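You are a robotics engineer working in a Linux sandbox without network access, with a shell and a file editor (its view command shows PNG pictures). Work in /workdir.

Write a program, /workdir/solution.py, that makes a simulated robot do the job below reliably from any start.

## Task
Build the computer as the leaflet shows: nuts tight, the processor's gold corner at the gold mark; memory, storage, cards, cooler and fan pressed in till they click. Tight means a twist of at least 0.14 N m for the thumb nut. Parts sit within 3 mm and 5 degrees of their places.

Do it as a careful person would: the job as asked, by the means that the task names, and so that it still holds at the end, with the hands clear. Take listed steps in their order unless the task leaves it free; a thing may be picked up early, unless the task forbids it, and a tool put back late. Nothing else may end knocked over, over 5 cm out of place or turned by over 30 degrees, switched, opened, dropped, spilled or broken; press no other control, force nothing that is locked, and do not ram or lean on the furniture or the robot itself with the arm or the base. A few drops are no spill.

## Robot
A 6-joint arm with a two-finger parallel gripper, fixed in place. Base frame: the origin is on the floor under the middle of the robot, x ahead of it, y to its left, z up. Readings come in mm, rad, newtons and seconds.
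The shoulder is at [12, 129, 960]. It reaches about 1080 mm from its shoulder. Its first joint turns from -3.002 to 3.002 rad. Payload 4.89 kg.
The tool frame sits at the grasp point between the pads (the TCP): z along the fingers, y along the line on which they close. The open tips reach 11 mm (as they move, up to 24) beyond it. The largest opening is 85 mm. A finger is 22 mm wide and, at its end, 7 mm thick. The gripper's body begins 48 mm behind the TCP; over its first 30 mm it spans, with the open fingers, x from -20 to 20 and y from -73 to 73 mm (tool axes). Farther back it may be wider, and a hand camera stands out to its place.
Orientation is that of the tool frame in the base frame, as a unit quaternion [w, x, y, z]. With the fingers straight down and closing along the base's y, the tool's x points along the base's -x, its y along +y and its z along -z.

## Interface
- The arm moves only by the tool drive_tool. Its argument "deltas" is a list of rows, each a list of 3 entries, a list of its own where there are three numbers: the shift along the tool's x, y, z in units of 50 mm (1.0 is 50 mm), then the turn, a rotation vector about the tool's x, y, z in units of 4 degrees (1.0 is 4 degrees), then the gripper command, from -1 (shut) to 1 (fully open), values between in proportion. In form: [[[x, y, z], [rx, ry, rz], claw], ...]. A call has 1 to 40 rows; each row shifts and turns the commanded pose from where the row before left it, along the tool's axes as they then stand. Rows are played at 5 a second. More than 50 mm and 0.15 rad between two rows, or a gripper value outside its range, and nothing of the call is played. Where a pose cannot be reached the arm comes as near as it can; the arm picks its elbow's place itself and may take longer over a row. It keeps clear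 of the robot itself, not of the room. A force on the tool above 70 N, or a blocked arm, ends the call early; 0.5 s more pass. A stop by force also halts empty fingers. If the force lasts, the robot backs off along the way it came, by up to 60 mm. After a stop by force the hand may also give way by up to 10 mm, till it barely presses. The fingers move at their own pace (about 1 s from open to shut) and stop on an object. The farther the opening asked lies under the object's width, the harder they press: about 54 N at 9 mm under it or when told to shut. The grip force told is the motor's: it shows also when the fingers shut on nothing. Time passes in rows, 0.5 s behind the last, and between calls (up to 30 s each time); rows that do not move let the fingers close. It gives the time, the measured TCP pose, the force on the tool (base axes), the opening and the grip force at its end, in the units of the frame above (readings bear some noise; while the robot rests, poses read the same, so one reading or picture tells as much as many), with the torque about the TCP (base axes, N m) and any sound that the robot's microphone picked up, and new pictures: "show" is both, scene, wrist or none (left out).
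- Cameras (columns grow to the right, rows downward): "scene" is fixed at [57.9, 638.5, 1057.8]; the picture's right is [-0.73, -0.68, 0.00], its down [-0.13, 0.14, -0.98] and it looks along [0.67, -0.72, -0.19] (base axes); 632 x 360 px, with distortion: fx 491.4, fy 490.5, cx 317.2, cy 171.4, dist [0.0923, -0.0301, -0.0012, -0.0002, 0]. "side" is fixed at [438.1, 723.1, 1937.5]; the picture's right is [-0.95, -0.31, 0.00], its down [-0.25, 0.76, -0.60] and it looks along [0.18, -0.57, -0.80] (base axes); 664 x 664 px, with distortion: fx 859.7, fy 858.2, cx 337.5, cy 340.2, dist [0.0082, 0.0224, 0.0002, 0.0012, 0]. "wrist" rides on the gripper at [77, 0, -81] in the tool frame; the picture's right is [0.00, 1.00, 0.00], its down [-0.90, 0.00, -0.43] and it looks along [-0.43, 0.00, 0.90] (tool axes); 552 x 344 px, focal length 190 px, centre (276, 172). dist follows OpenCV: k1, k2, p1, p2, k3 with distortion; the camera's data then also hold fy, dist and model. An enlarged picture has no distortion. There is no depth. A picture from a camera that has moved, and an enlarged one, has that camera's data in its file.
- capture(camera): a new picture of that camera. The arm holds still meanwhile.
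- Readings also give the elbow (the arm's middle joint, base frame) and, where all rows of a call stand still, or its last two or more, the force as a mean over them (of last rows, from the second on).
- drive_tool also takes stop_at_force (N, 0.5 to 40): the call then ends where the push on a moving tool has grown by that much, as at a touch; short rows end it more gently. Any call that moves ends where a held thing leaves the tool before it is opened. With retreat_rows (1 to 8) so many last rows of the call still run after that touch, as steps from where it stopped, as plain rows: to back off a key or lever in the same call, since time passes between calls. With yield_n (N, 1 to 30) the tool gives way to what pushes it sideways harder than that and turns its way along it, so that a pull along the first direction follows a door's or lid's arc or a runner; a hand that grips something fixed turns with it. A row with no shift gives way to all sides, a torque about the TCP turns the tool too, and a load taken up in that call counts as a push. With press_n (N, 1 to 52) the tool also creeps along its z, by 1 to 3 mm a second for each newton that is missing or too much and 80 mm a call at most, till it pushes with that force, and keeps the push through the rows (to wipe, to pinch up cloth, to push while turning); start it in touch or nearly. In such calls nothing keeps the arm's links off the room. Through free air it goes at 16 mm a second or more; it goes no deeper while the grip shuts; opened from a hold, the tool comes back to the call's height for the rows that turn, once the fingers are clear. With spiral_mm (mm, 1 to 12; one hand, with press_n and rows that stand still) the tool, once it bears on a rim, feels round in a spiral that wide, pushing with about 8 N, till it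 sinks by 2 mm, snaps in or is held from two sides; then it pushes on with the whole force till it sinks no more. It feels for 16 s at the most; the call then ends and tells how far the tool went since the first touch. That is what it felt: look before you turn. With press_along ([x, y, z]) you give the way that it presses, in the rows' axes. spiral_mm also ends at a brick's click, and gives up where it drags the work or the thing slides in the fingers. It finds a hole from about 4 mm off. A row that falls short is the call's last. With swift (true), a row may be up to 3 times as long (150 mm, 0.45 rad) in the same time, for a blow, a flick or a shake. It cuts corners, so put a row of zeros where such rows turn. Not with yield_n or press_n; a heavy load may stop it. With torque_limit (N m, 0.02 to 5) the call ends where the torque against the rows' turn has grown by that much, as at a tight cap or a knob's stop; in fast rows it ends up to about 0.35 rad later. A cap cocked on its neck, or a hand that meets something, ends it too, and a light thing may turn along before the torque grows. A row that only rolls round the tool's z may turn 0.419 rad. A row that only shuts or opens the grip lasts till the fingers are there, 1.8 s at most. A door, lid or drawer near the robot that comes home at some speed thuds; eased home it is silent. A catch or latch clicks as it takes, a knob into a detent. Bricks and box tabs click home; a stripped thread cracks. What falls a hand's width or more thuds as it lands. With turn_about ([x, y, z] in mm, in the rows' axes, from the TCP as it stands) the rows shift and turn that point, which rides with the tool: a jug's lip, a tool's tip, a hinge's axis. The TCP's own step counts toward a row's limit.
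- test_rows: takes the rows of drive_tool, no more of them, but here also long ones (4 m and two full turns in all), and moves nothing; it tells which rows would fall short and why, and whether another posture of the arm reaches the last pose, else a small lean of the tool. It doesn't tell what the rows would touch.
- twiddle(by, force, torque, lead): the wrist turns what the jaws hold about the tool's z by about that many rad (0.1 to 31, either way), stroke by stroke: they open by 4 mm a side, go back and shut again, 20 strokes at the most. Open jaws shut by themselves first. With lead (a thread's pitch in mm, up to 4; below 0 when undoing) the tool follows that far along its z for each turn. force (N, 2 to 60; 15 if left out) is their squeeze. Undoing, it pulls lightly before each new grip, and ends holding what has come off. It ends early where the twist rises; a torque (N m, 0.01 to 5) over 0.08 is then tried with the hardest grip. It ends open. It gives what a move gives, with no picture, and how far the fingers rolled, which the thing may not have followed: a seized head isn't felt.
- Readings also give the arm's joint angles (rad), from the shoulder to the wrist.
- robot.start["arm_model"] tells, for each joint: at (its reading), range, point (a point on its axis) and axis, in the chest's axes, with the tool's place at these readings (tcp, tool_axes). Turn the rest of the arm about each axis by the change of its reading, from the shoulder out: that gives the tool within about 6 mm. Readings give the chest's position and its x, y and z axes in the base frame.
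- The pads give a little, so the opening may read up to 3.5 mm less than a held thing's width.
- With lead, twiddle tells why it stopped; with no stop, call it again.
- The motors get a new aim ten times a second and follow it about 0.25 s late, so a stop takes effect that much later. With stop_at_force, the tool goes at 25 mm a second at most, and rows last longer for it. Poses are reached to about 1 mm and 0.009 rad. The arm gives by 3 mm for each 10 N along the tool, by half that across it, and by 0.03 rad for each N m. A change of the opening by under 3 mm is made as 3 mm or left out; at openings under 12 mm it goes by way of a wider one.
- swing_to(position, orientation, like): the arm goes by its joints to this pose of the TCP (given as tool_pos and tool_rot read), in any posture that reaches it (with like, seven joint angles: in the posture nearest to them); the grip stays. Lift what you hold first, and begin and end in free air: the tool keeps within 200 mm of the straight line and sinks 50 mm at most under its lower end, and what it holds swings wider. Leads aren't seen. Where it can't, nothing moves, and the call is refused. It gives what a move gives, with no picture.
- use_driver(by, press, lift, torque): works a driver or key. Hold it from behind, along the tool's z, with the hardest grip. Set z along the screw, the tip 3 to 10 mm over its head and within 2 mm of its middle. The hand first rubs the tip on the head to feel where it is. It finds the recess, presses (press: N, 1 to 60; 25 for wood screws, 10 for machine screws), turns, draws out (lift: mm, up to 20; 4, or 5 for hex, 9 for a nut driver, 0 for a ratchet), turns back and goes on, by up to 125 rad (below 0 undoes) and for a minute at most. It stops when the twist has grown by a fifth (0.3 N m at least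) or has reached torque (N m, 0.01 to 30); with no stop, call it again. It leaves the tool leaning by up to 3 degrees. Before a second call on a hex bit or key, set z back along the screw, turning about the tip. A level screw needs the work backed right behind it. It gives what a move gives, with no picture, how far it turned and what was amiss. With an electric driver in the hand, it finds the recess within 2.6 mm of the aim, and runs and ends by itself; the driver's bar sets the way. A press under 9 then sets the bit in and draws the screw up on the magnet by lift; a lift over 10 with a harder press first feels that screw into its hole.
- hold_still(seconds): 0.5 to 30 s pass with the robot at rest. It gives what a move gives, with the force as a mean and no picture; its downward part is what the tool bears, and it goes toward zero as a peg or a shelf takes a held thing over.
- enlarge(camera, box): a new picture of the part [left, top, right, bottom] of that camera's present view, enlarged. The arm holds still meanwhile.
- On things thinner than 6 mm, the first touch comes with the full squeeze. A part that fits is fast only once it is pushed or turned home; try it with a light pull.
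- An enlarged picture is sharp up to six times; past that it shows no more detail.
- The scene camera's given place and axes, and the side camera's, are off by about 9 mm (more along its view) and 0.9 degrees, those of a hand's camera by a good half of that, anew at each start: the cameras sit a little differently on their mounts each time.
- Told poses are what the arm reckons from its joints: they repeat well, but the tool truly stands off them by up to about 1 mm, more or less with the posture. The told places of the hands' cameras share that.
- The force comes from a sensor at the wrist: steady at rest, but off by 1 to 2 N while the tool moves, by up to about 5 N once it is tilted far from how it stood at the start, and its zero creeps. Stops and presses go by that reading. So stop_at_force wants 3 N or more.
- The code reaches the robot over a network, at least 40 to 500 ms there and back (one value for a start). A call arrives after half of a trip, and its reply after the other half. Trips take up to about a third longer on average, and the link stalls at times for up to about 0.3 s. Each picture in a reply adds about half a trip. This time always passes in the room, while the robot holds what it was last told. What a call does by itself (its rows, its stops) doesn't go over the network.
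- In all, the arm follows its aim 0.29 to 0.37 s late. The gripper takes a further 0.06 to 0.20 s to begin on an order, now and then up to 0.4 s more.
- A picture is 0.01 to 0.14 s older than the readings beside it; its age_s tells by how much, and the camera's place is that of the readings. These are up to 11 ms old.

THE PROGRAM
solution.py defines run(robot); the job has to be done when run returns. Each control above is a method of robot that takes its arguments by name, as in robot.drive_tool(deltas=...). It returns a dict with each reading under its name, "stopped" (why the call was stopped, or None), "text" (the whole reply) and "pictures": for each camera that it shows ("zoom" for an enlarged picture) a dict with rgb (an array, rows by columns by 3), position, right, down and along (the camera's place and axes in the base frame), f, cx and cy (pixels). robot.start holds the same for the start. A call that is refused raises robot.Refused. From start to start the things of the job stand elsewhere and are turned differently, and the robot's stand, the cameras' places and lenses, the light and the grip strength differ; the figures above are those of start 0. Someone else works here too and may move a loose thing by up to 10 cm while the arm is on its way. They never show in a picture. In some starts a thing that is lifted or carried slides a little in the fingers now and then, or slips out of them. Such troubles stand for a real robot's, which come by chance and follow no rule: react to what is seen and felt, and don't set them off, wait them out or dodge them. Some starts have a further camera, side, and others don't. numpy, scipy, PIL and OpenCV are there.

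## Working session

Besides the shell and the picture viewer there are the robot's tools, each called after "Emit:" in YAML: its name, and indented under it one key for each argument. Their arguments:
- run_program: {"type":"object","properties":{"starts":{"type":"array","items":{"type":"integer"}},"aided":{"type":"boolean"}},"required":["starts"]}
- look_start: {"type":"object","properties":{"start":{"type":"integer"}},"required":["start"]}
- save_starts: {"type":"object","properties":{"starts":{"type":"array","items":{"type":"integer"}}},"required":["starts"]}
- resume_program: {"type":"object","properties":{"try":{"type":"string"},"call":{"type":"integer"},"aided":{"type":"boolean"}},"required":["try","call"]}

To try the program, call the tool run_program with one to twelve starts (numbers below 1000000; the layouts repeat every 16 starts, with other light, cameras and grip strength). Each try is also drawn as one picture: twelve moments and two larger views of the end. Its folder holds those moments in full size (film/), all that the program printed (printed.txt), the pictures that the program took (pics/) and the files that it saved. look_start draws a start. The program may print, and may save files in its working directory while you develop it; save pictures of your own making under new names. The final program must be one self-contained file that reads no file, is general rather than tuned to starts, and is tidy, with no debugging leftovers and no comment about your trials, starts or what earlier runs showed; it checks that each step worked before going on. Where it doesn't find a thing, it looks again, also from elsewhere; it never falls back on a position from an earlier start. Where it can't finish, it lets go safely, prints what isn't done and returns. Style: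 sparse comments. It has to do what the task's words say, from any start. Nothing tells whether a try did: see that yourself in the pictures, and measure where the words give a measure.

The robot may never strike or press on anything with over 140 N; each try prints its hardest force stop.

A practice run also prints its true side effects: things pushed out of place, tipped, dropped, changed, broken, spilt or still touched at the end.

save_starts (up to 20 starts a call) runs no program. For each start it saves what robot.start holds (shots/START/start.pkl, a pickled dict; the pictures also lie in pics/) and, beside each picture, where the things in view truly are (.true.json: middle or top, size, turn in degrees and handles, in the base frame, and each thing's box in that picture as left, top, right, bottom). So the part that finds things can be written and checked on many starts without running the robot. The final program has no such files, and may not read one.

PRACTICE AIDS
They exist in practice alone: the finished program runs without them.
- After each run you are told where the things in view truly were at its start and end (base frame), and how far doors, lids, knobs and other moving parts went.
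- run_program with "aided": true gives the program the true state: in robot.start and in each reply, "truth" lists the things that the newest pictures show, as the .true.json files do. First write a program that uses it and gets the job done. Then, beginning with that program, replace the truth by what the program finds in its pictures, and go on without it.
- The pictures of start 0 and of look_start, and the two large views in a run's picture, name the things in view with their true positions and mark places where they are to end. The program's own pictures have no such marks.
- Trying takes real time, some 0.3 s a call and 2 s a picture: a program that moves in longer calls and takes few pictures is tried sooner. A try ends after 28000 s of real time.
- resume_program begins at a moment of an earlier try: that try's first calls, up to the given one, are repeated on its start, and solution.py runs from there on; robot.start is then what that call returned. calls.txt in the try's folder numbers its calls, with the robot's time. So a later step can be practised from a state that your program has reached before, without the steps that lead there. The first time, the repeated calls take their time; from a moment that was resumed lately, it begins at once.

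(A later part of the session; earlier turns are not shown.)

```bash
cd /workdir; cat src/a_base.py src/b_vision.py
```

```text
"""Builds the computer of the leaflet. Lengths are in mm, angles in rad, poses are 4x4 matrices."""
import copy
import functools

import cv2
import numpy as np
from scipy.spatial.transform import Rotation

X, Y, Z = np.eye(3)
DEG = np.pi / 180


class Failed(Exception):
    """A step that could not be done."""


class Lost(Failed):
    """The held part has left the jaws."""


def unit(v):
    return v / np.linalg.norm(v, axis=-1, keepdims=True)


def cross(a, b):
    return np.array([a[1] * b[2] - a[2] * b[1], a[2] * b[0] - a[0] * b[2], a[0] * b[1] - a[1] * b[0]])


def pose(p=(0, 0, 0), rotation=None):
    T = np.eye(4)
    T[:3, 3] = p
    if rotation is not None:
        T[:3, :3] = rotation
    return T


def shift(x=0.0, y=0.0, z=0.0):
    return pose((x, y, z))


def turn(axis, angle=1.0):
    return pose(rotation=Rotation.from_rotvec(np.asarray(axis, float) * angle).as_matrix())


def flat(x, y, z, yaw):
    return shift(x, y, z) @ turn(Z, yaw)


def rigid(T):
    return pose(T[:3, 3], Rotation.from_matrix(T[:3, :3]).as_matrix())


def inv(T):
    return pose(-T[:3, :3].T @ T[:3, 3], T[:3, :3].T)


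def apply(T, points):
    return np.asarray(points, float) @ T[:3, :3].T + T[:3, 3]


def nudge(six):
    return pose(six[:3], Rotation.from_rotvec(six[3:]).as_matrix())


def as_six(T):
    return np.r_[T[:3, 3], Rotation.from_matrix(T[:3, :3]).as_rotvec()]


def yaw_of(T):
    return np.arctan2(T[1, 0], T[0, 0])


def wrap(angle, period=2 * np.pi):
    return (angle + period / 2) % period - period / 2


def gap(A, B):
    """Distance and angle between two poses."""
    d = as_six(inv(A) @ B)
    return np.linalg.norm(d[:3]), np.linalg.norm(d[3:])


def raised(T, height):
    return shift(z=height) @ T


def blend(A, B, t):
    rotation = A[:3, :3] @ Rotation.from_rotvec(as_six(inv(A) @ B)[3:] * t).as_matrix()
    return pose(A[:3, 3] * (1 - t) + B[:3, 3] * t, rotation)


# ---------------------------------------------------------------- models and pictures

RED, BROWN, COPPER, GOLD, GREEN, BLUE, NAVY, BLACK, DARK, PALE = range(10)


class Shape:
    """Edge samples of a part, spots of known colour, and the boxes that make up its body."""

    def __init__(self, step=2.0):
        self.step = step
        self.points, self.tangents, self.bulge = np.zeros((0, 3)), np.zeros((0, 3)), np.zeros(0)
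        self.low, self.high = np.zeros((0, 3)), np.zeros((0, 3))
        self.spots, self.colours = np.zeros((0, 3)), np.zeros(0, int)

    def add(self, points, tangents, bulge=0.0):
        self.points = np.vstack([self.points, points])
        self.tangents = np.vstack([self.tangents, np.broadcast_to(tangents, points.shape)])
        self.bulge = np.r_[self.bulge, np.full(len(points), bulge)]
        return self

    def line(self, a, b, bulge=0.0):
        a, b = np.array(a, float), np.array(b, float)
        length = np.linalg.norm(b - a)
        if length > 2.5:
            t = np.linspace(1 / length, 1 - 1 / length, max(2, int(length / self.step)))
            self.add(a + t[:, None] * (b - a), (b - a) / length, bulge)
        return self

    def loop(self, corners):
        for a, b in zip(corners, corners[1:] + corners[:1]):
            self.line(a, b)
        return self

    def rect(self, x0, x1, y0, y1, z):
        return self.loop([(x0, y0, z), (x1, y0, z), (x1, y1, z), (x0, y1, z)])

    def circle(self, centre, radius, u=X, v=Y):
        a = np.linspace(0, 2 * np.pi, max(16, int(2 * np.pi * radius / self.step)), endpoint=False)[:, None]
        return self.add(centre + radius * (np.cos(a) * u + np.sin(a) * v), np.cos(a) * v - np.sin(a) * u)

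    def solid(self, x0, x1, y0, y1, z0, z1):
        self.low = np.vstack([self.low, (x0, y0, z0)])
        self.high = np.vstack([self.high, (x1, y1, z1)])
        return self

    def box(self, x0, x1, y0, y1, z0, z1, foot=True):
        self.rect(x0, x1, y0, y1, z1)
        if foot:
            self.rect(x0, x1, y0, y1, z0)
        for x in (x0, x1):
            for y in (y0, y1):
                self.line((x, y, z0), (x, y, z1))
        return self.solid(x0, x1, y0, y1, z0, z1)

    def walls(self, x, y, dx, dy, wall, z0, z1):
        """A rim around an opening that reaches dx and dy either way from (x, y)."""
        x0, x1, y0, y1 = x - dx - wall, x + dx + wall, y - dy - wall, y + dy + wall
        self.rect(x0, x1, y0, y1, z1).rect(x0, x1, y0, y1, z0).rect(x - dx, x + dx, y - dy, y + dy, z1)
        self.solid(x0, x - dx, y0, y1, z0, z1).solid(x + dx, x1, y0, y1, z0, z1)
        return self.solid(x0, x1, y0, y - dy, z0, z1).solid(x0, x1, y + dy, y1, z0, z1)

    def rod(self, x, y, z0, z1, radius):
        for bulge in (radius, -radius):
            self.line((x, y, z0), (x, y, z1), bulge)
        return self

    def drum(self, x, y, z0, z1, radius, foot=True):
        self.rod(x, y, z0, z1, radius).circle((x, y, z1), radius)
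        if foot:
            self.circle((x, y, z0), radius)
        for a in np.radians([15, 35, 55, 75]):
            dx, dy = radius * np.cos(a), radius * np.sin(a)
            self.solid(x - dx, x + dx, y - dy, y + dy, z0, z1)
        return self

    def paint(self, colour, xs, ys, zs):
        spots = np.stack(np.meshgrid(xs, ys, zs), -1).reshape(-1, 3)
        self.spots, self.colours = np.vstack([self.spots, spots]), np.r_[self.colours, np.full(len(spots), colour)]
        return self

    def include(self, other, offset):
        for name in ('points', 'low', 'high', 'spots'):
            setattr(self, name, np.vstack([getattr(self, name), getattr(other, name) + offset]))
        for name in ('tangents', 'bulge', 'colours'):
            setattr(self, name, np.concatenate([getattr(self, name), getattr(other, name)]))
        return self

    @property
    def middle(self):
        volumes = np.prod(self.high - self.low, axis=1)
        return volumes @ (self.low + self.high) / 2 / volumes.sum()

    def corners(self, T):
        mix = np.array(list(np.ndindex(2, 2, 2)))[:, None]
        return apply(T, (self.low * mix + self.high * (1 - mix)).reshape(-1, 3))

    def boxes(self, T):
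        """Rows of centre, three axes, half sizes and rounding, for the solids at this pose."""
        axes = np.broadcast_to(T[:3, :3].T, (len(self.low), 3, 3))
        centres, halves = apply(T, (self.low + self.high) / 2), (self.high - self.low) / 2
        return np.concatenate([centres[:, None], axes, halves[:, None], 0 * halves[:, None]], 1)

    def crossings(self, starts, rays, margin=0.0):
        """How far along each ray it enters and leaves each solid; it misses those that it would leave first."""
        starts, rays = starts[..., None, :], np.where(np.abs(rays) < 1e-9, 1e-9, rays)[..., None, :]
        a, b = (self.low - margin - starts) / rays, (self.high + margin - starts) / rays
        return np.minimum(a, b).max(2), np.maximum(a, b).min(2)

    def hides(self, eye, points, margin=-0.15):
        """Which of the points are out of sight from the eye, all in the shape's frame."""
        near, far = self.crossings(eye, points - eye, margin)
        return ((near < far) & (near < 1) & (far > 0)).any(1)


def camera_pose(picture):
    return rigid(pose(picture['position'], np.stack([picture[k] for k in ('right', 'down', 'along')], 1)))


class View:
    """A picture with its camera. The mount corrects the camera's told place, white its colour cast.
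    Screens are the robot's own bodies, as (shape, pose) pairs."""

    def __init__(self, picture, tool, screens, mount, white):
        self.rgb = np.ascontiguousarray(picture['rgb'])
        self.f, self.centre = float(picture['f']), np.float32([picture['cx'], picture['cy']]) - 0.5
        self.told, self.tool, self.screens, self.mount, self.white = camera_pose(picture), tool, screens, mount, white
        self.size = np.array(self.rgb.shape[1::-1])
        self.blurred = {}

    @property
    def camera(self):
        return self.told @ self.mount

    def from_tool(self):
        """The same view in the tool's frame, in which a held part stands still."""
        view, back = copy.copy(self), inv(self.tool)
        view.told, view.tool, view.screens = back @ self.told, np.eye(4), [(s, back @ T) for s, T in self.screens]
        return view

    def pixels(self, local):
        return self.f * local[..., :2] / np.maximum(local[..., 2:], 1) + self.centre

    def project(self, points):
        return self.pixels(apply(inv(self.camera), points))

    def on_level(self, uv, z):
        camera = self.camera
        uv = (np.asarray(uv, float) - self.centre) / self.f
        ray = np.concatenate([uv, np.ones(uv.shape[:-1] + (1,))], -1) @ camera[:3, :3].T
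        return camera[:3, 3] + ray * (z - camera[2, 3]) / ray[..., 2:]

    def inside(self, uv, border=0):
        u, v, (right, bottom) = uv[..., 0], uv[..., 1], self.size - 1 - border
        return (u >= border) & (v >= border) & (u <= right) & (v <= bottom)

    def sample(self, uv, blur=0.7):
        """Colours at these pixels, on a scale that lifts the dark ones."""
        if blur not in self.blurred:
            self.blurred[blur] = cv2.GaussianBlur(16 * np.sqrt(self.rgb.astype(np.float32) + 8), (0, 0), blur)
        flat_uv = uv.reshape(-1, 2).astype(np.float32)
        grid = np.zeros((-(-len(flat_uv) // 1024) * 1024, 2), np.float32)
        grid[:len(flat_uv)] = flat_uv
        colours = cv2.remap(self.blurred[blur], grid.reshape(-1, 1024, 2), None, cv2.INTER_LINEAR,
                            borderMode=cv2.BORDER_REPLICATE)
        return colours.reshape(-1, 3)[:len(flat_uv)].reshape(uv.shape[:-1] + (3,))

    def masks(self):
        rgb = cv2.GaussianBlur(self.rgb / (255 * self.white), (0, 0), 0.7).astype(np.float32)
        hue, rich, bright = cv2.split(cv2.cvtColor(rgb, cv2.COLOR_RGB2HSV))
        hue, usual = (hue + 30) % 360 - 30, np.percentile(bright, 65)
        rich = rich * (bright > 0.06)
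        bands = [(-20, 6, 0.3), (2, 17, 0.3), (12, 35, 0.35), (33, 68, 0.22), (100, 175, 0.22), (190, 250, 0.28),
                 (210, 250, 0.66)]
        masks = [(hue > low) & (hue < high) & (rich > least) for low, high, least in bands]
        masks += [(bright < share * usual) & (rich < 0.4) for share in (0.45, 0.72)]
        return np.array(masks + [(bright > 0.95 * usual) & (rich < 0.25)])

    def coloured(self, uv, colours):
        u, v = np.moveaxis(np.clip(np.rint(uv), 0, self.size - 1).astype(int), -1, 0)
        return self.masks[colours, v, u] & self.inside(uv)

    def blobs(self, colour, level, least, most):
        """Middles, on that level, of the patches of a colour whose area lies between least and most."""
        mask = self.masks[colour].astype(np.uint8)
        scale = (self.camera[2, 3] - level) / self.f
        kernel = np.ones((1 + 2 * int(np.sqrt(least) / scale / 8),) * 2, np.uint8)
        mask = cv2.morphologyEx(cv2.morphologyEx(mask, cv2.MORPH_CLOSE, kernel), cv2.MORPH_OPEN, kernel)
        found = []
        for contour in cv2.findContours(mask, cv2.RETR_LIST, cv2.CHAIN_APPROX_NONE)[0]:
            if len(contour) < 5 or cv2.contourArea(contour, True) > 0:
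                continue
            rim = self.on_level(contour[:, 0], level)
            if np.all((rim - self.camera[:3, 3]) @ self.camera[:3, 2] > 0):
                middle, sides, _ = cv2.minAreaRect(rim[:, :2].astype(np.float32))
                if least < (sides[0] + scale) * (sides[1] + scale) < most:
                    found.append(np.r_[middle, level])
        return found

    def blocked(self, points, others=()):
        """Which points the robot or the other (shape, pose) pairs cover."""
        hidden = np.zeros(len(points), bool)
        for shape, T, margin in [(*thing, 0.3) for thing in self.screens] + [(*thing, -0.1) for thing in others]:
            back = inv(T)
            hidden |= shape.hides(apply(back, self.camera[:3, 3]), apply(back, points), margin)
        return hidden

    def outline(self, shape, T, others=()):
        """The shape's edge points and tangents that this view should show, in the shape's frame."""
        eye = apply(inv(T), self.camera[:3, 3])
        side = np.cross(shape.tangents, unit(shape.points - eye))
        slant = np.linalg.norm(side, axis=1)
        points = shape.points + shape.bulge[:, None] * side / np.maximum(slant, 1e-6)[:, None]
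        local = apply(inv(self.camera) @ T, points)
        keep = np.flatnonzero(self.inside(self.pixels(local), 4) & (local[:, 2] > 20) & (slant > 0.25))
        keep = keep[~shape.hides(eye, points[keep])]
        keep = keep[~self.blocked(apply(T, points[keep]), others)]
        return points[keep], shape.tangents[keep]

    def spots(self, shape, T, others=()):
        """The shape's coloured spots that this view should show, and their colours."""
        local = apply(inv(self.camera) @ T, shape.spots)
        keep = self.inside(self.pixels(local), 2) & (local[:, 2] > 20)
        keep &= ~shape.hides(apply(inv(T), self.camera[:3, 3]), shape.spots)
        keep &= ~self.blocked(apply(T, shape.spots), others)
        return shape.spots[keep], shape.colours[keep]

    def edges_near(self, T, points, tangents, reach):
        """Pixel, normal, mm per pixel, and offsets and strengths of the edges that cross each normal."""
        to_camera = inv(self.camera) @ T
        local = apply(to_camera, points)
        uv = self.pixels(local)
        along = unit(self.pixels(apply(to_camera, points + 0.2 * tangents)) - uv)
        normal = along[:, ::-1] * (1, -1)
        scale = local[:, 2] / self.f
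        half = int(np.clip(reach / np.median(scale), 3, 60)) + 2
        steps = np.arange(-half, half + 1.0)
        spread = np.linspace(-1, 1, 5)[:, None] * np.clip(0.7 / np.median(scale), 1, 4)
        profile = self.sample(uv[:, None, None] + steps[:, None, None] * normal[:, None, None]
                              + spread * along[:, None, None]).mean(2)
        slope = np.linalg.norm(profile[:, 2:] - profile[:, :-2], axis=2) / 2
        a, b, c = slope[:, :-2], slope[:, 1:-1], slope[:, 2:]
        peak = (b > a) & (b >= c) & (b > 2.0)
        offset = steps[2:-2] + 0.5 * (a - c) / np.minimum(a - 2 * b + c, -1e-6)
        peak &= self.inside(uv[:, None] + offset[..., None] * normal[:, None], 1.5)
        return uv, normal, scale, offset, np.where(peak, b, 0)


PLANAR = (50, 50, 1e-3, 1e-6, 1e-6, 1)
FREE = (50, 50, 20, 0.3, 0.3, 1)


class Fit:
    """A shape's pose, fitted to the edges in some views. Slack is how far each of its six coordinates may stray."""

    def __init__(self, shape, T, views, slack=PLANAR, others=(), frame=None):
        self.shape, self.T, self.views, self.others = shape, T, views, others
        self.frame = np.eye(4) if frame is None else frame
        self.start, self.slack = T, np.array(slack, float)
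        self.seen, self.support, self.sigma = 0, 0.0, np.full(6, np.inf)

    def measure(self, reach):
        self.marks = []
        for view in self.views:
            points, tangents = view.outline(self.shape, self.T, self.others)
            if len(points):
                self.marks.append((view, points) + view.edges_near(self.T, points, tangents, reach))

    def equations(self, width):
        """Normal equations for the pose (first six) and the camera's mount (last six)."""
        H, g, self.hits = np.zeros((12, 12)), np.zeros(12), []
        for view, points, uv, normal, scale, offset, strength in self.marks:
            to_camera = inv(view.camera) @ self.T
            local = apply(to_camera, points)
            miss = (offset - ((view.pixels(local) - uv) * normal).sum(1)[:, None]) * scale[:, None]
            spread = np.maximum(width, 0.7 * scale)[:, None]
            weight = strength / (strength + 6) * np.exp(-0.5 * (miss / spread) ** 2)
            rows = np.arange(len(points))
            best = weight.argmax(1)
            miss, weight = miss[rows, best], weight[rows, best]
            pull = np.c_[normal, -(normal * local[:, :2]).sum(1) / local[:, 2]]
            own = pull @ to_camera[:3, :3] @ self.frame[:3, :3]
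            J = np.c_[own, np.cross(apply(inv(self.frame), points), own), -pull, -np.cross(local, pull)]
            trust = weight / np.maximum(0.5, 1.5 * scale) ** 2
            H += J.T @ (J * trust[:, None])
            g += J.T @ (miss * trust)
            self.hits.append(np.minimum(1, weight / 0.3) * (np.abs(miss) < np.maximum(0.5, 1.2 * scale)))
        self.seen = sum(map(len, self.hits))
        self.support = sum(hits.sum() for hits in self.hits) / max(self.seen, 1)
        strayed = as_six(inv(self.start @ self.frame) @ self.T @ self.frame)
        H[:6, :6] += np.diag(self.slack ** -2)
        g[:6] -= strayed / self.slack ** 2
        return H, g

    def move(self, six):
        self.T = rigid(self.T @ self.frame @ nudge(six) @ inv(self.frame))

    def refine(self, widths=(1.0, 0.5, 0.3)):
        for width in widths:
            self.measure(3 * width + 0.5)
            for _ in range(6):
                H, g = self.equations(width)
                self.move(np.linalg.solve(H[:6, :6], g[:6]))
        self.sigma = np.sqrt(np.diag(np.linalg.inv(H[:6, :6])))
        return self

    def colour_match(self):
        hits = [view.coloured(view.project(apply(self.T, spots)), colours)
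                for view in self.views for spots, colours in [view.spots(self.shape, self.T, self.others)]]
        return (np.concatenate(hits).sum() + 0.5) / (sum(map(len, hits)) + 1)

    def quality(self):
        return self.support * np.sqrt(self.colour_match()) * min(1, self.seen / (0.3 * len(self.shape.points)))

    def evidence(self, other):
        """The support among those edges that would show elsewhere in the other fit."""
        total, count = 4.0, 8
        for (view, points, _, normal, scale, _, _), hits in zip(self.marks, self.hits):
            moved = view.project(apply(other.T, points)) - view.project(apply(self.T, points))
            telling = np.abs((moved * normal).sum(1)) * scale > 0.8
            total, count = total + hits[telling].sum(), count + telling.sum()
        return total / count

    def search(self, spans, grain):
        """Moves to the best pose on a grid that reaches spans either way in each of the six coordinates."""
        self.score = 0.0
        sights = [(view, *view.outline(self.shape, self.T, self.others), *view.spots(self.shape, self.T, self.others))
                  for view in self.views]
        sights = [s for s in sights if len(s[1]) > 3]
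        if not sights:
            return self
        arm = np.sqrt(np.mean(apply(inv(self.frame), np.vstack([s[1] for s in sights])) ** 2) * 3)
        axes = [np.linspace(-s, s, 2 * int(np.ceil(s * (arm if k > 2 else 1) / grain)) + 1)
                for k, s in enumerate(spans)]
        grid = np.stack(np.meshgrid(*axes, indexing='ij'), -1).reshape(-1, 6).astype(np.float32)
        turns = Rotation.from_rotvec(grid[:, 3:]).as_matrix().astype(np.float32)
        edges, colour = np.zeros((2, len(grid)))
        total, used, painted = sum(len(s[1]) for s in sights), 0, 0
        for view, points, tangents, spots, colours in sights:
            pick = np.linspace(0, len(points) - 1, min(len(points), 3 + 200 * len(points) // total)).astype(int)
            used, painted = used + len(pick), painted + len(spots)
            to_camera = (inv(view.camera) @ self.T @ self.frame).astype(np.float32)
            points, spots = (apply(inv(self.frame), p).astype(np.float32) for p in (points[pick], spots))
            tangents = (tangents[pick] @ self.frame[:3, :3]).astype(np.float32)
            blur = max(0.8, round(grain * view.f / np.median(apply(to_camera, points)[:, 2])) / 2)
            for i in range(0, len(grid), 500):
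                R = (to_camera[:3, :3] @ turns[i:i + 500]).transpose(0, 2, 1)
                origin = (grid[i:i + 500, :3] @ to_camera[:3, :3].T + to_camera[:3, 3])[:, None]
                local = points @ R + origin
                uv = view.pixels(local)
                along = view.pixels(local + tangents @ R) - uv
                normal = along[..., ::-1] * np.float32([blur, -blur]) / np.hypot(along[..., :1], along[..., 1:] + 1e-6)
                step = view.sample(uv + normal, blur) - view.sample(uv - normal, blur)
                step = np.sqrt(np.einsum('...k,...k', step, step))
                edges[i:i + 500] += (step / (step + 15) * view.inside(uv)).sum(1)
                colour[i:i + 500] += view.coloured(view.pixels(spots @ R + origin), colours).sum(1)
        score = edges / used + 0.4 * colour / (painted + 2)
        self.score = score.max()
        self.move(grid[score.argmax()].astype(float))
        return self


def calibrate(fit, mount):
    """Fits the pose and, in place, the mount that the views share. Each view first finds its edges alone."""
    alone = [Fit(fit.shape, fit.T, [view], (20, 20, 10, 0.02, 0.02, 0.03), fit.others) for view in fit.views]
    alone = [f.search((15, 15, 8, 0, 0, 0.015), 3).refine((2, 1, 0.5)) for f in alone]
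    fit.marks = [mark for f in alone if f.support > 0.6 for mark in f.marks]
    slack = np.array([8, 8, 8, 0.02, 0.02, 0.02])
    for width in (20, 5, 2, 1, 0.5, 0.3):
        if width < 2:
            fit.measure(3 * width + 0.5)
        for _ in range(6):
            H, g = fit.equations(width)
            H[6:, 6:] += np.diag(slack ** -2)
            g[6:] -= as_six(mount) / slack ** 2
            step = np.linalg.solve(H, g)
            fit.move(step[:6])
            mount[:] = mount @ nudge(step[6:])
    return fit


def register(view, shape, T, point, span, others):
    """Corrects, in place, the mount of a far view so that it shows the shape at T; False if it doesn't fit."""
    frame = inv(T) @ pose(point, view.camera[:3, :3])
    fit = Fit(shape, T, [view], (span, span, span / 2) + (span / 1500,) * 3, others, frame)
    if span > 10:
        fit.search((span, span, 0, 0, 0, 0.02), 3).refine((3, 2))
    fit.search((2, 2, 0, 0, 0, 0), 0.7).refine()
    say('register', (as_six(inv(T @ frame) @ fit.T @ frame) * (1, 1, 1, 1e3, 1e3, 1e3)).round(1), 'sup %.2f' % fit.support, fit.seen)  # dev
    fits = bool(fit.support > 0.6 and fit.seen > 40)
    if fits:
        view.mount[:] = inv(view.told) @ T @ inv(fit.T) @ view.camera
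    return fits
```

```bash
cd /workdir; cat src/c_parts.py
```

```text
# ---------------------------------------------------------------- the parts

STUDS = [(-99, -94), (99, -94), (99, 94), (-99, 94)]
TRAY_HEIGHT, STUD_TOP, SPACER_HEIGHT, BOARD_TOP, PAD_HEIGHT = 10.0, 27.5, 14.0, 1.6, 12.0
BAY, DRIVE_SLOT = (152.5, 0), (207.6, 0)
SOCKET, STORAGE_FRAME, LONG_SLOT, SHORT_SLOT = (-20, 35), (-25, -31.2), (-29.8, -56.3), (-39.9, -97.3)
MEMORY_SLOTS = [(50.3, 25.8), (75.3, 25.8)]
RACK_SLOTS = {'memory stick 1': (0, -68, 64, 0.9, 7), 'memory stick 2': (0, -28, 64, 0.9, 7),
              'network card': (-65, 18, 20, 1, 16), 'graphics card': (-15, 73, 42, 1, 7),
              'drive': (40, 18, 50, 3.7, 15)}
RACK_PLACES = {name: (x, y, 0) for name, (x, y, *_) in RACK_SLOTS.items()}


def tray_shape():
    s = Shape(3).rect(-117.5, 226.6, -113, 113, 0).solid(-117.5, 226.6, -113, 113, -TRAY_HEIGHT, 0)
    for x, y in STUDS:
        s.rod(x, y, 1, STUD_TOP - 2, 2.4).solid(x - 2, x + 2, y - 2, y + 2, 0, STUD_TOP)
    s.paint(PALE, (-80, 0, 80), (-90, 0, 90), 0).paint(DARK, (202.3, 213), (-40, -15, 15, 40), 18)
    return s.walls(*BAY, 20.7, 75.6, 2.9, 0, 16).walls(*DRIVE_SLOT, 4.1, 50.6, 2.5, 0, 18)


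def rack_shape():
    s = Shape(3).rect(-95, 95, -85, 85, 0).solid(-95, 95, -85, 85, -3, 0).box(-60, 61, 58, 64.3, 0, 10, foot=False)
    for x, y, length, opening, height in RACK_SLOTS.values():
        for side in (-1, 1):
            s.box(x - length, x + length, *sorted((y + side * opening, y + side * (opening + 6))), 0, height, foot=False)
    return s.paint(BLUE, (-85, -40, 0, 40, 85), (-80, -48, -5, 40), 0)


def leaflet_shape():
    s = Shape(6).rect(-210, 210, 0, 310, 0).solid(-215, 215, -2, 325, -6, 0)
    return s.paint(PALE, (-206, 206), (20, 60, 120), 0).paint(PALE, np.linspace(-200, 200, 7), 4, 0)


def board_shape():
    s = Shape().rect(-110, 110, -105, 105, BOARD_TOP).solid(-110, 110, -105, 105, 0, BOARD_TOP)
    for x, y in STUDS:
        s.circle((x, y, BOARD_TOP), 3.1)
    s.box(-109.1, -85.3, -44.7, 54.3, BOARD_TOP, 30.7).box(94.3, 105.4, -30, 30, BOARD_TOP, 15.1)
    s.box(36.3, 66, -92.3, -82.3, BOARD_TOP, 9)
    x, y = SOCKET
    s.box(x - 22.6, x + 22.6, y - 26.9, y + 26.9, BOARD_TOP, 4.2).rect(x - 17.1, x + 17.1, y - 20.6, y + 20.6, 4.7)
    s.rect(x - 5, x + 5, y - 6.1, y + 6.1, 4.7)
    for side in (-1, 1):
        s.box(*sorted((x + 19.3 * side, x + 22 * side)), y - 25.7, y + 25.7, 4.2, 6.6, foot=False)
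        for end in (y - 25.7, y + 23):
            s.box(*sorted((x + 11.3 * side, x + 19.3 * side)), end, end + 2.7, 4.2, 6.6, foot=False)
        post = x + 34 * side
        s.drum(post, y, BOARD_TOP, 15, 4.9).rod(post, y, 15, 24, 2.5).solid(post - 2, post + 2, y - 2, y + 2, 15, 26)
    for k in range(8):
        s.circle((-74, 72 - 11 * k, 9.1), 2.9).solid(-76.3, -71.7, 69.7 - 11 * k, 74.3 - 11 * k, BOARD_TOP, 9.1)
    s.walls(*STORAGE_FRAME, 40.5, 11.5, 2, BOARD_TOP, 4)
    s.walls(*LONG_SLOT, 42.5, 1.3, 2.5, BOARD_TOP, 7.8).walls(*SHORT_SLOT, 10.4, 1.2, 2.4, BOARD_TOP, 7.8)
    for slot in MEMORY_SLOTS:
        s.walls(*slot, 1.1, 64.3, 2.5, BOARD_TOP, 8.1)
    s.paint(GOLD, (x - 11, x + 11), (y - 14, y + 14), 4.7).paint(PALE, 100, (-20, 0, 20), 15.1)
    return s.paint(GREEN, (-70, 30, 90), (-75, -48, 100), BOARD_TOP)


def ring_shape(radius, foot, top, colour):
    s = Shape(1).drum(0, 0, foot, top, radius).circle((0, 0, top), 2.9).solid(-4, 4, -4, 4, 0, top)
    face, side = 0.35 * (radius + 2.9), 0.71 * radius
    return s.paint(colour, (-face, face), (-face, face), top).paint(colour, (-side, side), (-side, side), (7, 11))


def processor_shape():
    s = Shape(1).box(-18.6, 18.6, -22.5, 22.5, 0, 1.2).box(-15.5, 15.5, -18.2, 18.2, 1.2, 4.2)
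    return s.paint(GREEN, (-12, 0, 12), (-20.6, 20.6), 1.2).paint(GOLD, (-13.5, -12), (-16, -14.5), 4.2)


def pad_shape():
    return Shape(1.5).box(-28, 28, -30.2, 30.2, 0, 1.8).paint(BLUE, (-25, 25), (-27, 0, 27), 1.8)


def storage_shape():
    s = Shape(2.5).box(-39.9, 39.9, -10.9, 10.9, 0, 6).paint(COPPER, (-35, -12, 12, 35), (-6, -2, 2, 6), 14)
    for y in range(-10, 11, 4):
        s.box(-39.9, 39.9, y - 1, y + 1, 6, 14, foot=False)
    return s


def memory_shape():
    s = Shape(1.5).box(-66.3, 66.3, -2.8, 2.8, 7, 35.5).box(-50, 50, -3.1, 3.1, 29.5, 36)
    s.paint(PALE, (-40, -20, 20, 40), 0, 36).paint(NAVY, (-58, 58), 0, 35.5).paint(PALE, (-40, 0, 40), (-3.1, 3.1), 33)
    s.paint(NAVY, (-60, -30, 0, 30, 60), (-2.8, 2.8), (12, 24))
    return s.box(-64, 64, -0.7, 0.7, 0, 7)


def cooler_shape():
    s = Shape().box(-20, 20, -22, 22, 0, 5.8).box(-42, 42, -9, 9, 5.8, 8.7).box(-20, 20, -41.4, 41.4, 31.3, 105)
    s.box(20, 48.9, -43, 43, 26.8, 29.8).solid(-11, 11, -20, 20, 8.7, 31.3)
    for side in (-1, 1):
        s.circle((34 * side, 0, 5.8), 3.1).circle((34 * side, 0, 8.7), 3.1)
        s.box(20, 48.9, *sorted((40.5 * side, 43 * side)), 29.8, 64.3, foot=False)
        s.box(46.2, 48.9, *sorted((34.7 * side, 40.5 * side)), 29.8, 64.3, foot=False)
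        s.circle((9, 28.5 * side, 105), 3).circle((-9, 28.5 * side, 105), 3)
    s.paint(COPPER, (-12, 0, 12), (-22, 22), 3).paint(COPPER, (-12, 12), (-14, 14), 0)
    s.paint(COPPER, (-9, 9), (-28.5, 28.5), 105)
    return s.paint(DARK, (27, 42), (-43, 43), (36, 58)).paint(DARK, 35, (-25, 0, 25), (26.8, 29.8))


def fan_shape():
    s = Shape().box(-12.5, 12.5, -39.7, 39.7, -39.7, 39.7)
    s.paint(BROWN, (-12.5, 12.5), (-14, 0, 14), (-14, 0, 14)).paint(PALE, (-12.5, 12.5), (-35, 35), (-35, 35))
    s.paint(PALE, 0, (-25, 25), (-39.7, 39.7)).paint(PALE, 0, (-39.7, 39.7), (-25, 25))
    return s.circle((-12.5, 0, 0), 37.7, Y, Z).circle((12.5, 0, 0), 37.7, Y, Z)


def blades_shape():
    """The fan's leading edges, which show where its top is."""
    s = Shape().solid(-9, 9, -39, 39, -39, 39)
    for k in range(9):
        for face in (UPRIGHT, turn(Y, np.pi)):
            s.line(*apply(face @ turn(X, (10 + 40 * k) * DEG), [(-11, -14, 6.5), (-11, -35, 6.5)]))
    return s


def graphics_shape():
    s = Shape(1.5).box(-50, 85, -0.8, 0.8, 8, 68).box(-44.5, 81.5, -15.5, -0.8, 10, 68).rect(-40, 78, -15.4, -3, 68.2)
    s.paint(COPPER, (-30, 0, 30, 70), -9, 68.2).paint(DARK, (-40, 18, 77), -15.5, (16, 58))
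    return s.box(-52, -50, -17.2, 1.5, 8, 77).box(-42, 42, -0.8, 0.8, 0, 8)


def network_shape():
    s = Shape(1).box(-35, 25, -0.8, 0.8, 8, 58).box(-20, 15, -3.8, -0.8, 25, 53)
    s.paint(RED, (-28, 20), (-0.8, 0.8), (20, 35, 50))
    return s.box(-37, -35, -5.8, 1.8, 8, 70).box(-10, 10, -0.8, 0.8, 0, 8)


def drive_shape():
    s = Shape(1.5).box(-49.8, 49.8, -3.5, 3.5, 0, 69.7)
    for y in (-3.5, 3.5):
        s.loop([(-35.3, y, 24.7), (35.3, y, 24.7), (35.3, y, 61.5), (-35.3, y, 61.5)])
    return s.paint(GOLD, (-25, 0, 25), (-3.5, 3.5), 57).paint(DARK, (-43, 43), (-3.5, 3.5), (30, 60))


def supply_shape():
    s = Shape().box(-19.7, 19.7, -74.8, 74.8, 0, 81.7).paint(DARK, (-12, 12), (-65, -22, 22, 65), 81.7)
    return s.paint(DARK, (-19.7, 19.7), (-65, 65), (15, 70)).paint(DARK, 0, (-74.8, 74.8), (15, 70))


UPRIGHT = np.eye(4)
OVER = turn(X, np.pi)
SIDES = [turn(X, side * 90 * DEG) for side in (-1, 1)]
END = turn(Y, 90 * DEG)
COOLER_SIDES = [turn(Y, -0.045) @ side for side in SIDES]


class Part:
    """A thing on the bench. Rests are the turns in which it can lie. Each sign is a way it may be laid out: its turn,
    the point whose colour (cue) gives it away, and how far that point may be from the patch of colour, whose area
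    lies within bounds. Fold is its symmetry about its own vertical, 0 if it is round. Last is its pose when it went
    missing."""

    def __init__(self, name, shape, fold, rests, cue=None, bounds=None, signs=()):
        self.name, self.shape, self.fold, self.rests = name, shape, fold, rests
        self.cue, self.bounds, self.signs = cue, bounds, signs
        self.kind = name.rstrip(' 1234')
        self.T, self.last, self.fixed, self.racked = None, None, False, False
        self.alike = [turn(Z, a) for a in np.linspace(0, 2 * np.pi, fold or 18, endpoint=False)]
        if self.kind == 'spacer':
            self.alike += [shift(z=SPACER_HEIGHT) @ OVER @ S for S in self.alike]

    @property
    def middle(self):
        return apply(self.T, self.shape.middle)

    @property
    def radius(self):
        return np.linalg.norm(self.shape.corners(UPRIGHT) - self.shape.middle, axis=1).max()

    def yaws(self, rest, count):
        """Evenly spaced turns about the vertical, without those that leave it lying as before."""
        if not self.fold and abs(rest[2, 2]) > 0.99:
            return [0.0]
        twice = any(gap(pose(rotation=(rest @ S)[:3, :3]), turn(Z, np.pi) @ rest)[1] < 0.01 for S in self.alike)
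        return np.arange(count // (1 + twice)) * 2 * np.pi / count

    def forget(self):
        self.T, self.last, self.racked = None, self.last if self.T is None else self.T, False

    def resting(self, rest):
        """The pose in which it lies that way on the origin."""
        x, y, _ = apply(rest, self.shape.middle)
        return shift(-x, -y, -self.shape.corners(rest)[:, 2].min()) @ rest


def make_parts():
    parts = [
        Part('tray', tray_shape(), 1, [], BLACK, (1100, 6000), [(UPRIGHT, (*DRIVE_SLOT, 10), 12)]),
        Part('rack', rack_shape(), 1, [], BLUE, (15000, 60000), [(UPRIGHT, (0, 0, 0), 40)]),
        Part('mainboard', board_shape(), 1, [UPRIGHT], GOLD, (700, 3000), [(UPRIGHT, (*SOCKET, 4.7), 6)]),
        Part('pad', pad_shape(), 2, [], BLUE, (300, 8000), [(UPRIGHT, (0, 0, 2), 14)]),
        Part('processor', processor_shape(), 1, [UPRIGHT, OVER], GOLD, (15, 150), [(UPRIGHT, (-12.5, -15, 4.2), 5)]),
        Part('storage module', storage_shape(), 2, [UPRIGHT, SIDES[0], OVER], COPPER, (900, 5000),
             [(UPRIGHT, (0, 0, 9), 14)]),
        Part('fan', fan_shape(), 2, [END, UPRIGHT, SIDES[0], OVER], BROWN, (400, 8000),
             [(END, (-10, 0, 0), 16), (UPRIGHT, (0, 0, 0), 24)]),
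        Part('power supply', supply_shape(), 2, [UPRIGHT, END, SIDES[0]], BLACK, (3000, 45000),
             [(UPRIGHT, (0, 0, 50), 50)]),
        Part('memory stick 1', memory_shape(), 2, SIDES[:1]),
        Part('memory stick 2', memory_shape(), 2, SIDES[:1]),
        Part('network card', network_shape(), 1, SIDES),
        Part('graphics card', graphics_shape(), 1, SIDES),
        Part('drive', drive_shape(), 2, SIDES[:1])]
    for k in range(1, 5):
        parts += [Part(f'nut {k}', ring_shape(10.4, 5.6, 14.8, RED), 0, [UPRIGHT, END, OVER], RED, (120, 1100),
                       [(UPRIGHT, (0, 0, 9), 8)]),
                  Part(f'spacer {k}', ring_shape(6.4, 0, SPACER_HEIGHT, GOLD), 0, [UPRIGHT, END], GOLD, (40, 600),
                       [(UPRIGHT, (0, 0, 8), 6)])]
    parts.append(Part('cooler', cooler_shape(), 1, [UPRIGHT, *COOLER_SIDES, END, turn(Y, -77 * DEG), OVER], COPPER,
                      (15, 4000), [(side, (0, 0, 10), 22) for side in COOLER_SIDES]
                      + [(UPRIGHT, (9, 28.5, 105), 6), (UPRIGHT, (0, 0, 8), 22)]))
    return {part.name: part for part in parts}


class Seat:
    """Where a part belongs on its base. It meets its guides at depth above that, and is in them below inside.
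    One with a tab goes into a narrow slot along its x. One that has to pass close by its base is held aside till
    then."""

    def __init__(self, name, base, T, depth, inside, clicks=False, tab=False, aside=0.0):
        self.name, self.base, self.T, self.depth, self.inside = name, base, T, depth, inside
        self.clicks, self.tab, self.aside = clicks, tab, aside


def make_seats():
    """In the order of the leaflet."""
    across, board_level = 90 * DEG, SPACER_HEIGHT + BOARD_TOP
    seats = [Seat(f'spacer {k}', 'tray', shift(*stud), STUD_TOP, 3) for k, stud in enumerate(STUDS, 1)]
    seats.append(Seat('mainboard', 'tray', shift(z=SPACER_HEIGHT), STUD_TOP - SPACER_HEIGHT, 3))
    seats += [Seat(f'nut {k}', 'tray', shift(*stud, board_level), STUD_TOP - board_level, 8.5)
              for k, stud in enumerate(STUDS, 1)]
    seats.append(Seat('storage module', 'mainboard', shift(*STORAGE_FRAME, BOARD_TOP), 2.4, 2, clicks=True))
    seats.append(Seat('processor', 'mainboard', shift(*SOCKET, 4.6), 2.0, 1.2))
    seats += [Seat(f'memory stick {k}', 'mainboard', flat(*slot, BOARD_TOP, across), 6.5, 1.5, clicks=True, tab=True)
              for k, slot in enumerate(MEMORY_SLOTS, 1)]
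    return seats + [
        Seat('cooler', 'mainboard', shift(*SOCKET, 8.8), 13.4, 7, clicks=True),
        Seat('fan', 'cooler', shift(33, 0, 69.5), 35.5, 16, clicks=True, aside=6),
        Seat('network card', 'mainboard', shift(*SHORT_SLOT, BOARD_TOP), 6.3, 1.5, clicks=True, tab=True),
        Seat('graphics card', 'mainboard', shift(*LONG_SLOT, BOARD_TOP), 6.3, 3, clicks=True, tab=True),
        Seat('drive', 'tray', flat(*DRIVE_SLOT, 0, across), 18.0, 3, tab=True),
        Seat('power supply', 'tray', shift(*BAY), 16.0, 3)]
```

```bash
cd /workdir; cat src/d_arm.py
```

```text
# ---------------------------------------------------------------- the arm

CAMERA = pose((77.1, 0, -81.7), [[0, -0.90288, -0.42989], [1, 0, 0], [0, -0.42989, 0.90288]])
DOWN = pose(rotation=np.diag([-1.0, 1, -1]))
SHOULDER = np.array([60.0, 0, 960])
UPPER_ARM, FOREARM, WRIST_SIDE, WRIST_AHEAD, WRIST_TO_TCP = 425.0, 392.0, 134.0, 100.0, 242.0
UPPER_ARM_SIDE, PEDESTAL_ROOM = 138.0, 335.0
HAND_SPOTS = np.array([(0, 0, -170), (0, 0, -120), (0, 0, -70), (85, 0, -100)])
FOREARM_ROOM = np.array([123, 123, 123, 85])
FULL_OPEN = 85.0
GIVE = 0.15


def hand(yaw, tilt=0.0):
    """The tool's turn with the camera looking toward yaw and the fingers leaning that way by tilt."""
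    return turn(Z, yaw) @ turn(Y, -tilt) @ DOWN


def bearing(point):
    return np.arctan2(point[1] - SHOULDER[1], point[0] - SHOULDER[0])


def tip_reach(width):
    return np.interp(width, (0, 15, 25, 40, 55, 70, 85.3), (24.3, 24.6, 24.3, 23.0, 20.4, 16.5, 11.1))


@functools.lru_cache(None)
def hand_shape(width):
    s, half, tip = Shape(), width / 2, tip_reach(width)
    bent = 0.8 * (1 - width / FULL_OPEN)
    knuckle = 37 + 31.5 * np.cos(bent) + 4 * np.sin(bent), -93 + 31.5 * np.sin(bent) - 4 * np.cos(bent)
    link = np.linspace((half + 33, tip - 52), knuckle, 4)
    solids = [(6, 0, 7.3, 38, 0), (9.3, 0, 7.3, 38, 1.7), (11, 0, 7.3, 38, 5), (7.5, 7, 14.5, 42, 6),
              (14, 1, 20, 50, 37), (19.5, 1, 33, 52, 42)]
    solids += [(19.5, 1, max(a[0], b[0]) - half, tip - b[1] + 6, tip - a[1]) for a, b in zip(link, link[1:])]
    for x, inner, outer, back, front in solids:
        for side in (-1, 1):
            s.solid(-x, x, *sorted((side * (half + inner), side * (half + outer))), tip - back, tip - front)
    s.solid(-20, 20, -half - 1, half + 1, -100, -48)
    s.solid(-39, 39, -28, 28, -290, -88).solid(-28, 28, -42, 42, -290, -70)
    return s.solid(-57, -28, -25, 25, -135, -80)


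CAMERA_BODY = Shape().solid(63, 102, -17, 17, -123, -77).solid(30, 70, -8, 8, -138, -105)


def posture(T):
    """Joint angles, spare reach, and the points along the arm for a tool pose; None if out of reach."""
    z = T[:3, 2]
    wrist = T[:3, 3] - WRIST_TO_TCP * z - SHOULDER
    radius = np.hypot(*wrist[:2])
    if radius < 2 * WRIST_SIDE:
        return None
    pan = np.arctan2(wrist[1], wrist[0]) - np.arcsin(WRIST_SIDE / radius)
    out, left = np.array([np.cos(pan), np.sin(pan), 0]), np.array([-np.sin(pan), np.cos(pan), 0])
    if abs(z @ left) > 0.93:
        return None
    ahead = unit(cross(z, left))
    inner = wrist - WRIST_AHEAD * ahead - WRIST_SIDE * left
    span = np.linalg.norm(inner)
    spare = UPPER_ARM + FOREARM - span
    if spare < 1 or span < 200 or (inner[2] < -50 and inner @ out < PEDESTAL_ROOM):
        return None
    bend = np.arccos((span ** 2 - UPPER_ARM ** 2 - FOREARM ** 2) / (2 * UPPER_ARM * FOREARM))
    lift = np.arctan2(inner @ out, inner[2]) - np.arctan2(FOREARM * np.sin(bend), UPPER_ARM + FOREARM * np.cos(bend))
    pitch = lift + bend + np.arctan2(ahead[2], ahead @ out)
    roll = np.arctan2(T[:3, 1] @ ahead, T[:3, 1] @ cross(ahead, z))
    if not -1.0 < pitch < 4.65:
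        return None
    elbow = UPPER_ARM * (np.sin(lift) * out + np.cos(lift) * Z)
    spots, forearm = apply(T, HAND_SPOTS) - SHOULDER - elbow, (inner - elbow) / FOREARM
    if np.any(np.linalg.norm(spots - np.clip(spots @ forearm, 0, FOREARM)[:, None] * forearm, axis=1) < FOREARM_ROOM):
        return None
    joints = np.array([pan, lift, bend, pitch, np.arccos(z @ left), roll])
    points = [UPPER_ARM_SIDE * left, elbow + UPPER_ARM_SIDE * left, elbow, inner, inner + WRIST_SIDE * left, wrist]
    return joints, spare, SHOULDER + np.array(points)


def tool_pose(joints):
    pan, lift, bend, pitch, swing, roll = joints
    out, left = np.array([np.cos(pan), np.sin(pan), 0]), np.array([-np.sin(pan), np.cos(pan), 0])
    upper, fore = (np.sin(a) * out + np.cos(a) * Z for a in (lift, lift + bend))
    ahead = np.cos(pitch - lift - bend) * out + np.sin(pitch - lift - bend) * Z
    z = np.cos(swing) * left + np.sin(swing) * cross(left, ahead)
    y = np.sin(roll) * ahead + np.cos(roll) * cross(ahead, z)
    wrist = SHOULDER + UPPER_ARM * upper + FOREARM * fore + WRIST_SIDE * left + WRIST_AHEAD * ahead
    return pose(wrist + WRIST_TO_TCP * z, np.stack([cross(y, z), y, z], 1))


def between(A, B, step=44.0, angle=0.13):
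    """Poses on the straight line from A to B, without A."""
    distance, turned = gap(A, B)
    count = max(1, int(np.ceil(max(distance / step, turned / angle))))
    return [blend(A, B, t) for t in np.arange(1, count + 1) / count]


def polyline(*poses, step=44.0, angle=0.13):
    return [T for A, B in zip(poses, poses[1:]) if not np.allclose(A, B) for T in between(A, B, step, angle)]


def sweep(A, B, step):
    """Poses from A to B with all joints turning evenly."""
    a, b = posture(A)[0], posture(B)[0]
    coarse = [tool_pose(a + t * (b - a)) for t in np.linspace(0, 1, 7)]
    count = 1 + int(6 * max(np.max(np.divide(gap(P, Q), (step, 0.12))) for P, Q in zip(coarse, coarse[1:])))
    return [tool_pose(a + t * (b - a)) for t in np.arange(1, count + 1) / count]


def followable(path):
    """Whether the arm reaches all these poses without unwinding its wrist on the way."""
    postures = [posture(T) for T in path]
    if any(found is None for found in postures):
        return False
    rolls = np.array([found[0][5] for found in postures])
    return np.abs(rolls).max() < 3.03 and np.abs(np.diff(rolls)).max(initial=0) < 1


def lifted(T, height=0.0, least=0):
    """T raised by height, and drawn in toward the robot by least; then moved in, out or up as its reach needs."""
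    inward = -unit((T[:3, 3] - SHOULDER) * (1, 1, 0))
    for more in range(0, 300, 4):
        for way in (inward, Z, -inward):
            up = shift(*(inward * least + way * more + Z * height)) @ T
            found = posture(up)
            if found is not None and found[1] >= 3:
                return up
    raise Failed('a place is out of reach')


def hand_boxes(T, width):
    return np.concatenate([hand_shape(round(width)).boxes(T), CAMERA_BODY.boxes(T)])


def robot_boxes(T, width):
    points = (posture(T) or posture(lifted(T)))[2]
    links = []
    for a, b, radius in zip(points, points[1:], (50, 50, 32, 30, 30)):
        along = unit(b - a)
        across = unit(cross(along, (0.1, 0.2, 1)))
        halves = np.linalg.norm(b - a) / 2 + 30, 11, 11
        links.append([(a + b) / 2, along, across, cross(along, across), halves, (radius,) * 3])
    return np.concatenate([hand_boxes(T, width), links])


def robot_screens(T, width):
    return [(Shape().solid(*np.outer(box[4] + box[5] + 1, (-1, 1)).ravel()), pose(box[0], box[1:4].T))
            for box in robot_boxes(T, width)]


def lowest(boxes):
    return (boxes[:, 0, 2] - np.abs(boxes[:, 1:4, 2] * boxes[:, 4]).sum(1) - boxes[:, 5, 2]).min()


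def clearance(A, B, most=30.0):
    """A lower bound of the distance from the boxes A to the unrounded boxes B, negative where they overlap."""
    offset = B[None, :, 0] - A[:, None, 0]
    outside = np.maximum(np.abs(np.einsum('abk,bjk->abj', offset, B[:, 1:4])) - B[:, 4], 0)
    i, j = np.nonzero(np.linalg.norm(outside, axis=2) < most + np.linalg.norm(A[:, 4] + A[:, 5], axis=1)[:, None])
    if not len(i):
        return most
    a, b = A[i, 1:4], B[j, 1:4]
    crossed = np.cross(a[:, :, None], b[:, None]).reshape(-1, 9, 3)
    axes = np.concatenate([a, b, crossed / (np.linalg.norm(crossed, axis=2, keepdims=True) + 1e-9)], 1)
    spans = np.concatenate([a * A[i, 4, :, None], b * B[j, 4, :, None]], 1)
    apart = np.abs(axes @ offset[i, j, :, None])[..., 0] - np.abs(axes @ spans.transpose(0, 2, 1)).sum(2)
    return min(most, (np.where(np.abs(axes).sum(2) > 0.5, apart, -np.inf).max(1) - A[i, 5, 0]).min())


class Camera:
    """A camera's lens as told, and the corrections found for its place (mount) and its colour cast (white)."""

    def __init__(self, name, picture):
        self.name, self.told, self.size = name, camera_pose(picture), np.array(picture['rgb'].shape[1::-1], float)
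        self.f, self.centre = picture['f'], np.array([picture['cx'], picture['cy']])
        self.distortion = picture.get('dist', (0, 0))[:2]
        self.mount, self.white = np.eye(4), np.ones(3)

    def frame(self, told, points, margin, most):
        """The zoom and the middle of a picture that holds these points with a margin around them."""
        local = apply(inv(told @ self.mount), points)
        depth = np.maximum(local[:, 2:], 20)
        slope = local[:, :2] / depth
        spread = np.minimum((slope ** 2).sum(1, keepdims=True), 1)
        uv = self.f * slope * (1 + self.distortion[0] * spread + self.distortion[1] * spread ** 2) + self.centre
        border = self.f * margin / depth
        low, high = np.maximum((uv - border).min(0), 0), np.minimum((uv + border).max(0), self.size)
        return min(most, *(self.size / np.maximum(high - low, 1))), (low + high) / 2

    def balance(self, views):
        white = np.median([view.rgb[::4, ::4] for view in views], axis=(0, 1, 2))
        self.white[:] = white / white.mean()


class Arm:
    """Tracks the commanded pose (aim) beside the measured one (at), and counts the catches heard to hold."""

    def __init__(self, robot):
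        self.robot = robot
        pictures = robot.start['pictures']
        pictures = {**pictures, **LENSES}  # dev
        self.wrist, self.scene = Camera('wrist', pictures['wrist']), Camera('scene', pictures['scene'])
        self.caught, self.settled, self.least_width = 0, 1, 0
        self.read(robot.start)
        self.aim, self.opening = self.at.copy(), FULL_OPEN

    def read(self, reply):
        w, x, y, z = reply['tool_rot']
        self.at = pose(reply['tool_pos'], Rotation.from_quat([x, y, z, w]).as_matrix())
        self.width, self.text, self.stopped = reply['width'], reply['text'], reply['stopped']
        self.force, self.torque = np.array(reply.get('mean force', reply['ft_force'])), np.array(reply['wrist_torque'])
        self.grip_force = reply['grip_force']  # dev
        self.listen(reply)

    def listen(self, reply):
        for line in reply['text'].splitlines():
            if line.startswith('heard'):
                self.caught += line.count('snap') - line.count('pop')

    def play(self, path, **options):
        """Drives through the poses; False if something stopped it."""
        for first in range(0, len(path), 40):
            part = [self.aim] + path[first:first + 40]
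            steps = [as_six(inv(A) @ B) for A, B in zip(part, part[1:])]
            claw = float(np.clip(2 * self.opening / FULL_OPEN - 1, -1, 1))
            rows = [[(s[:3] / 50).tolist(), (s[3:] / (4 * DEG)).tolist(), claw] for s in steps]
            try:
                self.read(self.robot.drive_tool(deltas=rows, **options))
            except self.robot.Refused as refusal:
                raise Failed(f'a move was refused: {refusal}') from None
            log('play', self, part, options)  # dev
            self.aim = part[-1]
            short = bool(self.stopped) or 'out of reach' in self.text
            if short or 'press_n' in options:
                self.aim, self.settled = self.at.copy(), 0
            if "on the row's line" in self.text:
                fine = [T for A, B in zip(part, part[1:]) for T in between(A, B, 0.2, 0.002)]
                self.aim = min(fine, key=lambda T: np.dot(gap(T, self.at), (1, 30)))
            if self.least_width > 0 and (self.width < self.least_width or 'left the tool' in self.text):
                raise Lost('it slipped from the fingers')
            if short:
                return False
        return True

    def line(self, *targets, step=44.0, angle=0.13, rest=0, **options):
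        return self.play(polyline(self.aim, *targets, step=step, angle=angle) + [targets[-1]] * rest, **options)

    def glide(self, path, **options):
        """A move through free air that ends at rest. Where it ends tells what the arm truly aims at."""
        goal = path[-1]
        for _ in range(3):
            if not self.play(path + [goal], **options):
                raise Failed('the arm was stopped on its way')
            distance, angle = gap(self.at, goal)
            off = distance > 1.8 or angle > 0.018
            self.settled = 1 if off else min(self.settled + 1, 4)
            self.aim = blend(self.aim, self.at, 1 / self.settled)
            if not off:
                break
            path = between(self.aim, goal)

    def move(self, *targets, step=44.0, **options):
        self.glide(polyline(self.aim, *targets, step=step) or [self.aim], **options)

    def push(self, force, rows, sideways=(0, 0, 0), **options):
        """Pushes straight down till the wrist reads that force, and meanwhile shifts sideways."""
        path = [shift(*np.multiply(sideways, (k + 1) / rows)) @ self.aim for k in range(rows)]
        self.play(path, press_n=float(np.clip(force, 1, 52)), press_along=(-self.aim[2, :3]).tolist(), **options)

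    def press(self, force, idle):
        """Brings the downward push to that force and gives way to side loads; idle is the reading in free air."""
        more, along = idle[2] + force - self.force[2], self.aim[:3, 2]
        side = (self.force - idle) * (1, 1, 0)
        side *= min(1, np.linalg.norm(side) / 4)
        self.push(idle[2] + force, 2 + int(abs(more) / 6), GIVE * (side - more * along[2] * along * (1, 1, 0)))

    def moment(self, point, idle):
        """The moment about a point of what loads the tool; idle is the force and the torque read without it."""
        return self.torque - idle[1] + cross(self.at[:3, 3] - point, self.force - idle[0]) / 1000

    def ease(self, idle):
        for _ in range(3):
            if self.force[2] > max(1, idle[2] + 1) + 2.5:
                self.press(1, idle)

    def grip(self, opening):
        self.opening = float(np.clip(opening, 0, FULL_OPEN))
        self.play([self.aim] * 2)

    def shoot(self, camera, zoom, at):
        half = camera.size / 2 / max(zoom, 1.01)
        at = np.clip(at, half, camera.size - half)
        reply = self.robot.enlarge(camera=camera.name, box=np.r_[at - half, at + half].tolist())
        self.listen(reply)
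        return reply['pictures']['zoom']

    def look(self, zoom=1.0, at=(0, 0)):
        """A picture from the hand's camera, enlarged about a pixel."""
        screens = [(hand_shape(round(self.width)), self.at)]
        view = View(self.shoot(self.wrist, zoom, at), self.at, screens, self.wrist.mount, self.wrist.white)
        log('look', self, view)  # dev
        return view

    def look_at(self, points, margin=8.0):
        return self.look(*self.wrist.frame(self.at @ CAMERA, points, margin, 5))

    def watch(self, points, margin):
        """A picture of these points from the fixed camera, with a mount of its own."""
        picture = self.shoot(self.scene, *self.scene.frame(self.scene.told, points, margin, 6))
        view = View(picture, self.at, robot_screens(self.at, self.width), self.scene.mount.copy(), self.scene.white)
        log('look', self, view, True)  # dev
        return view
```

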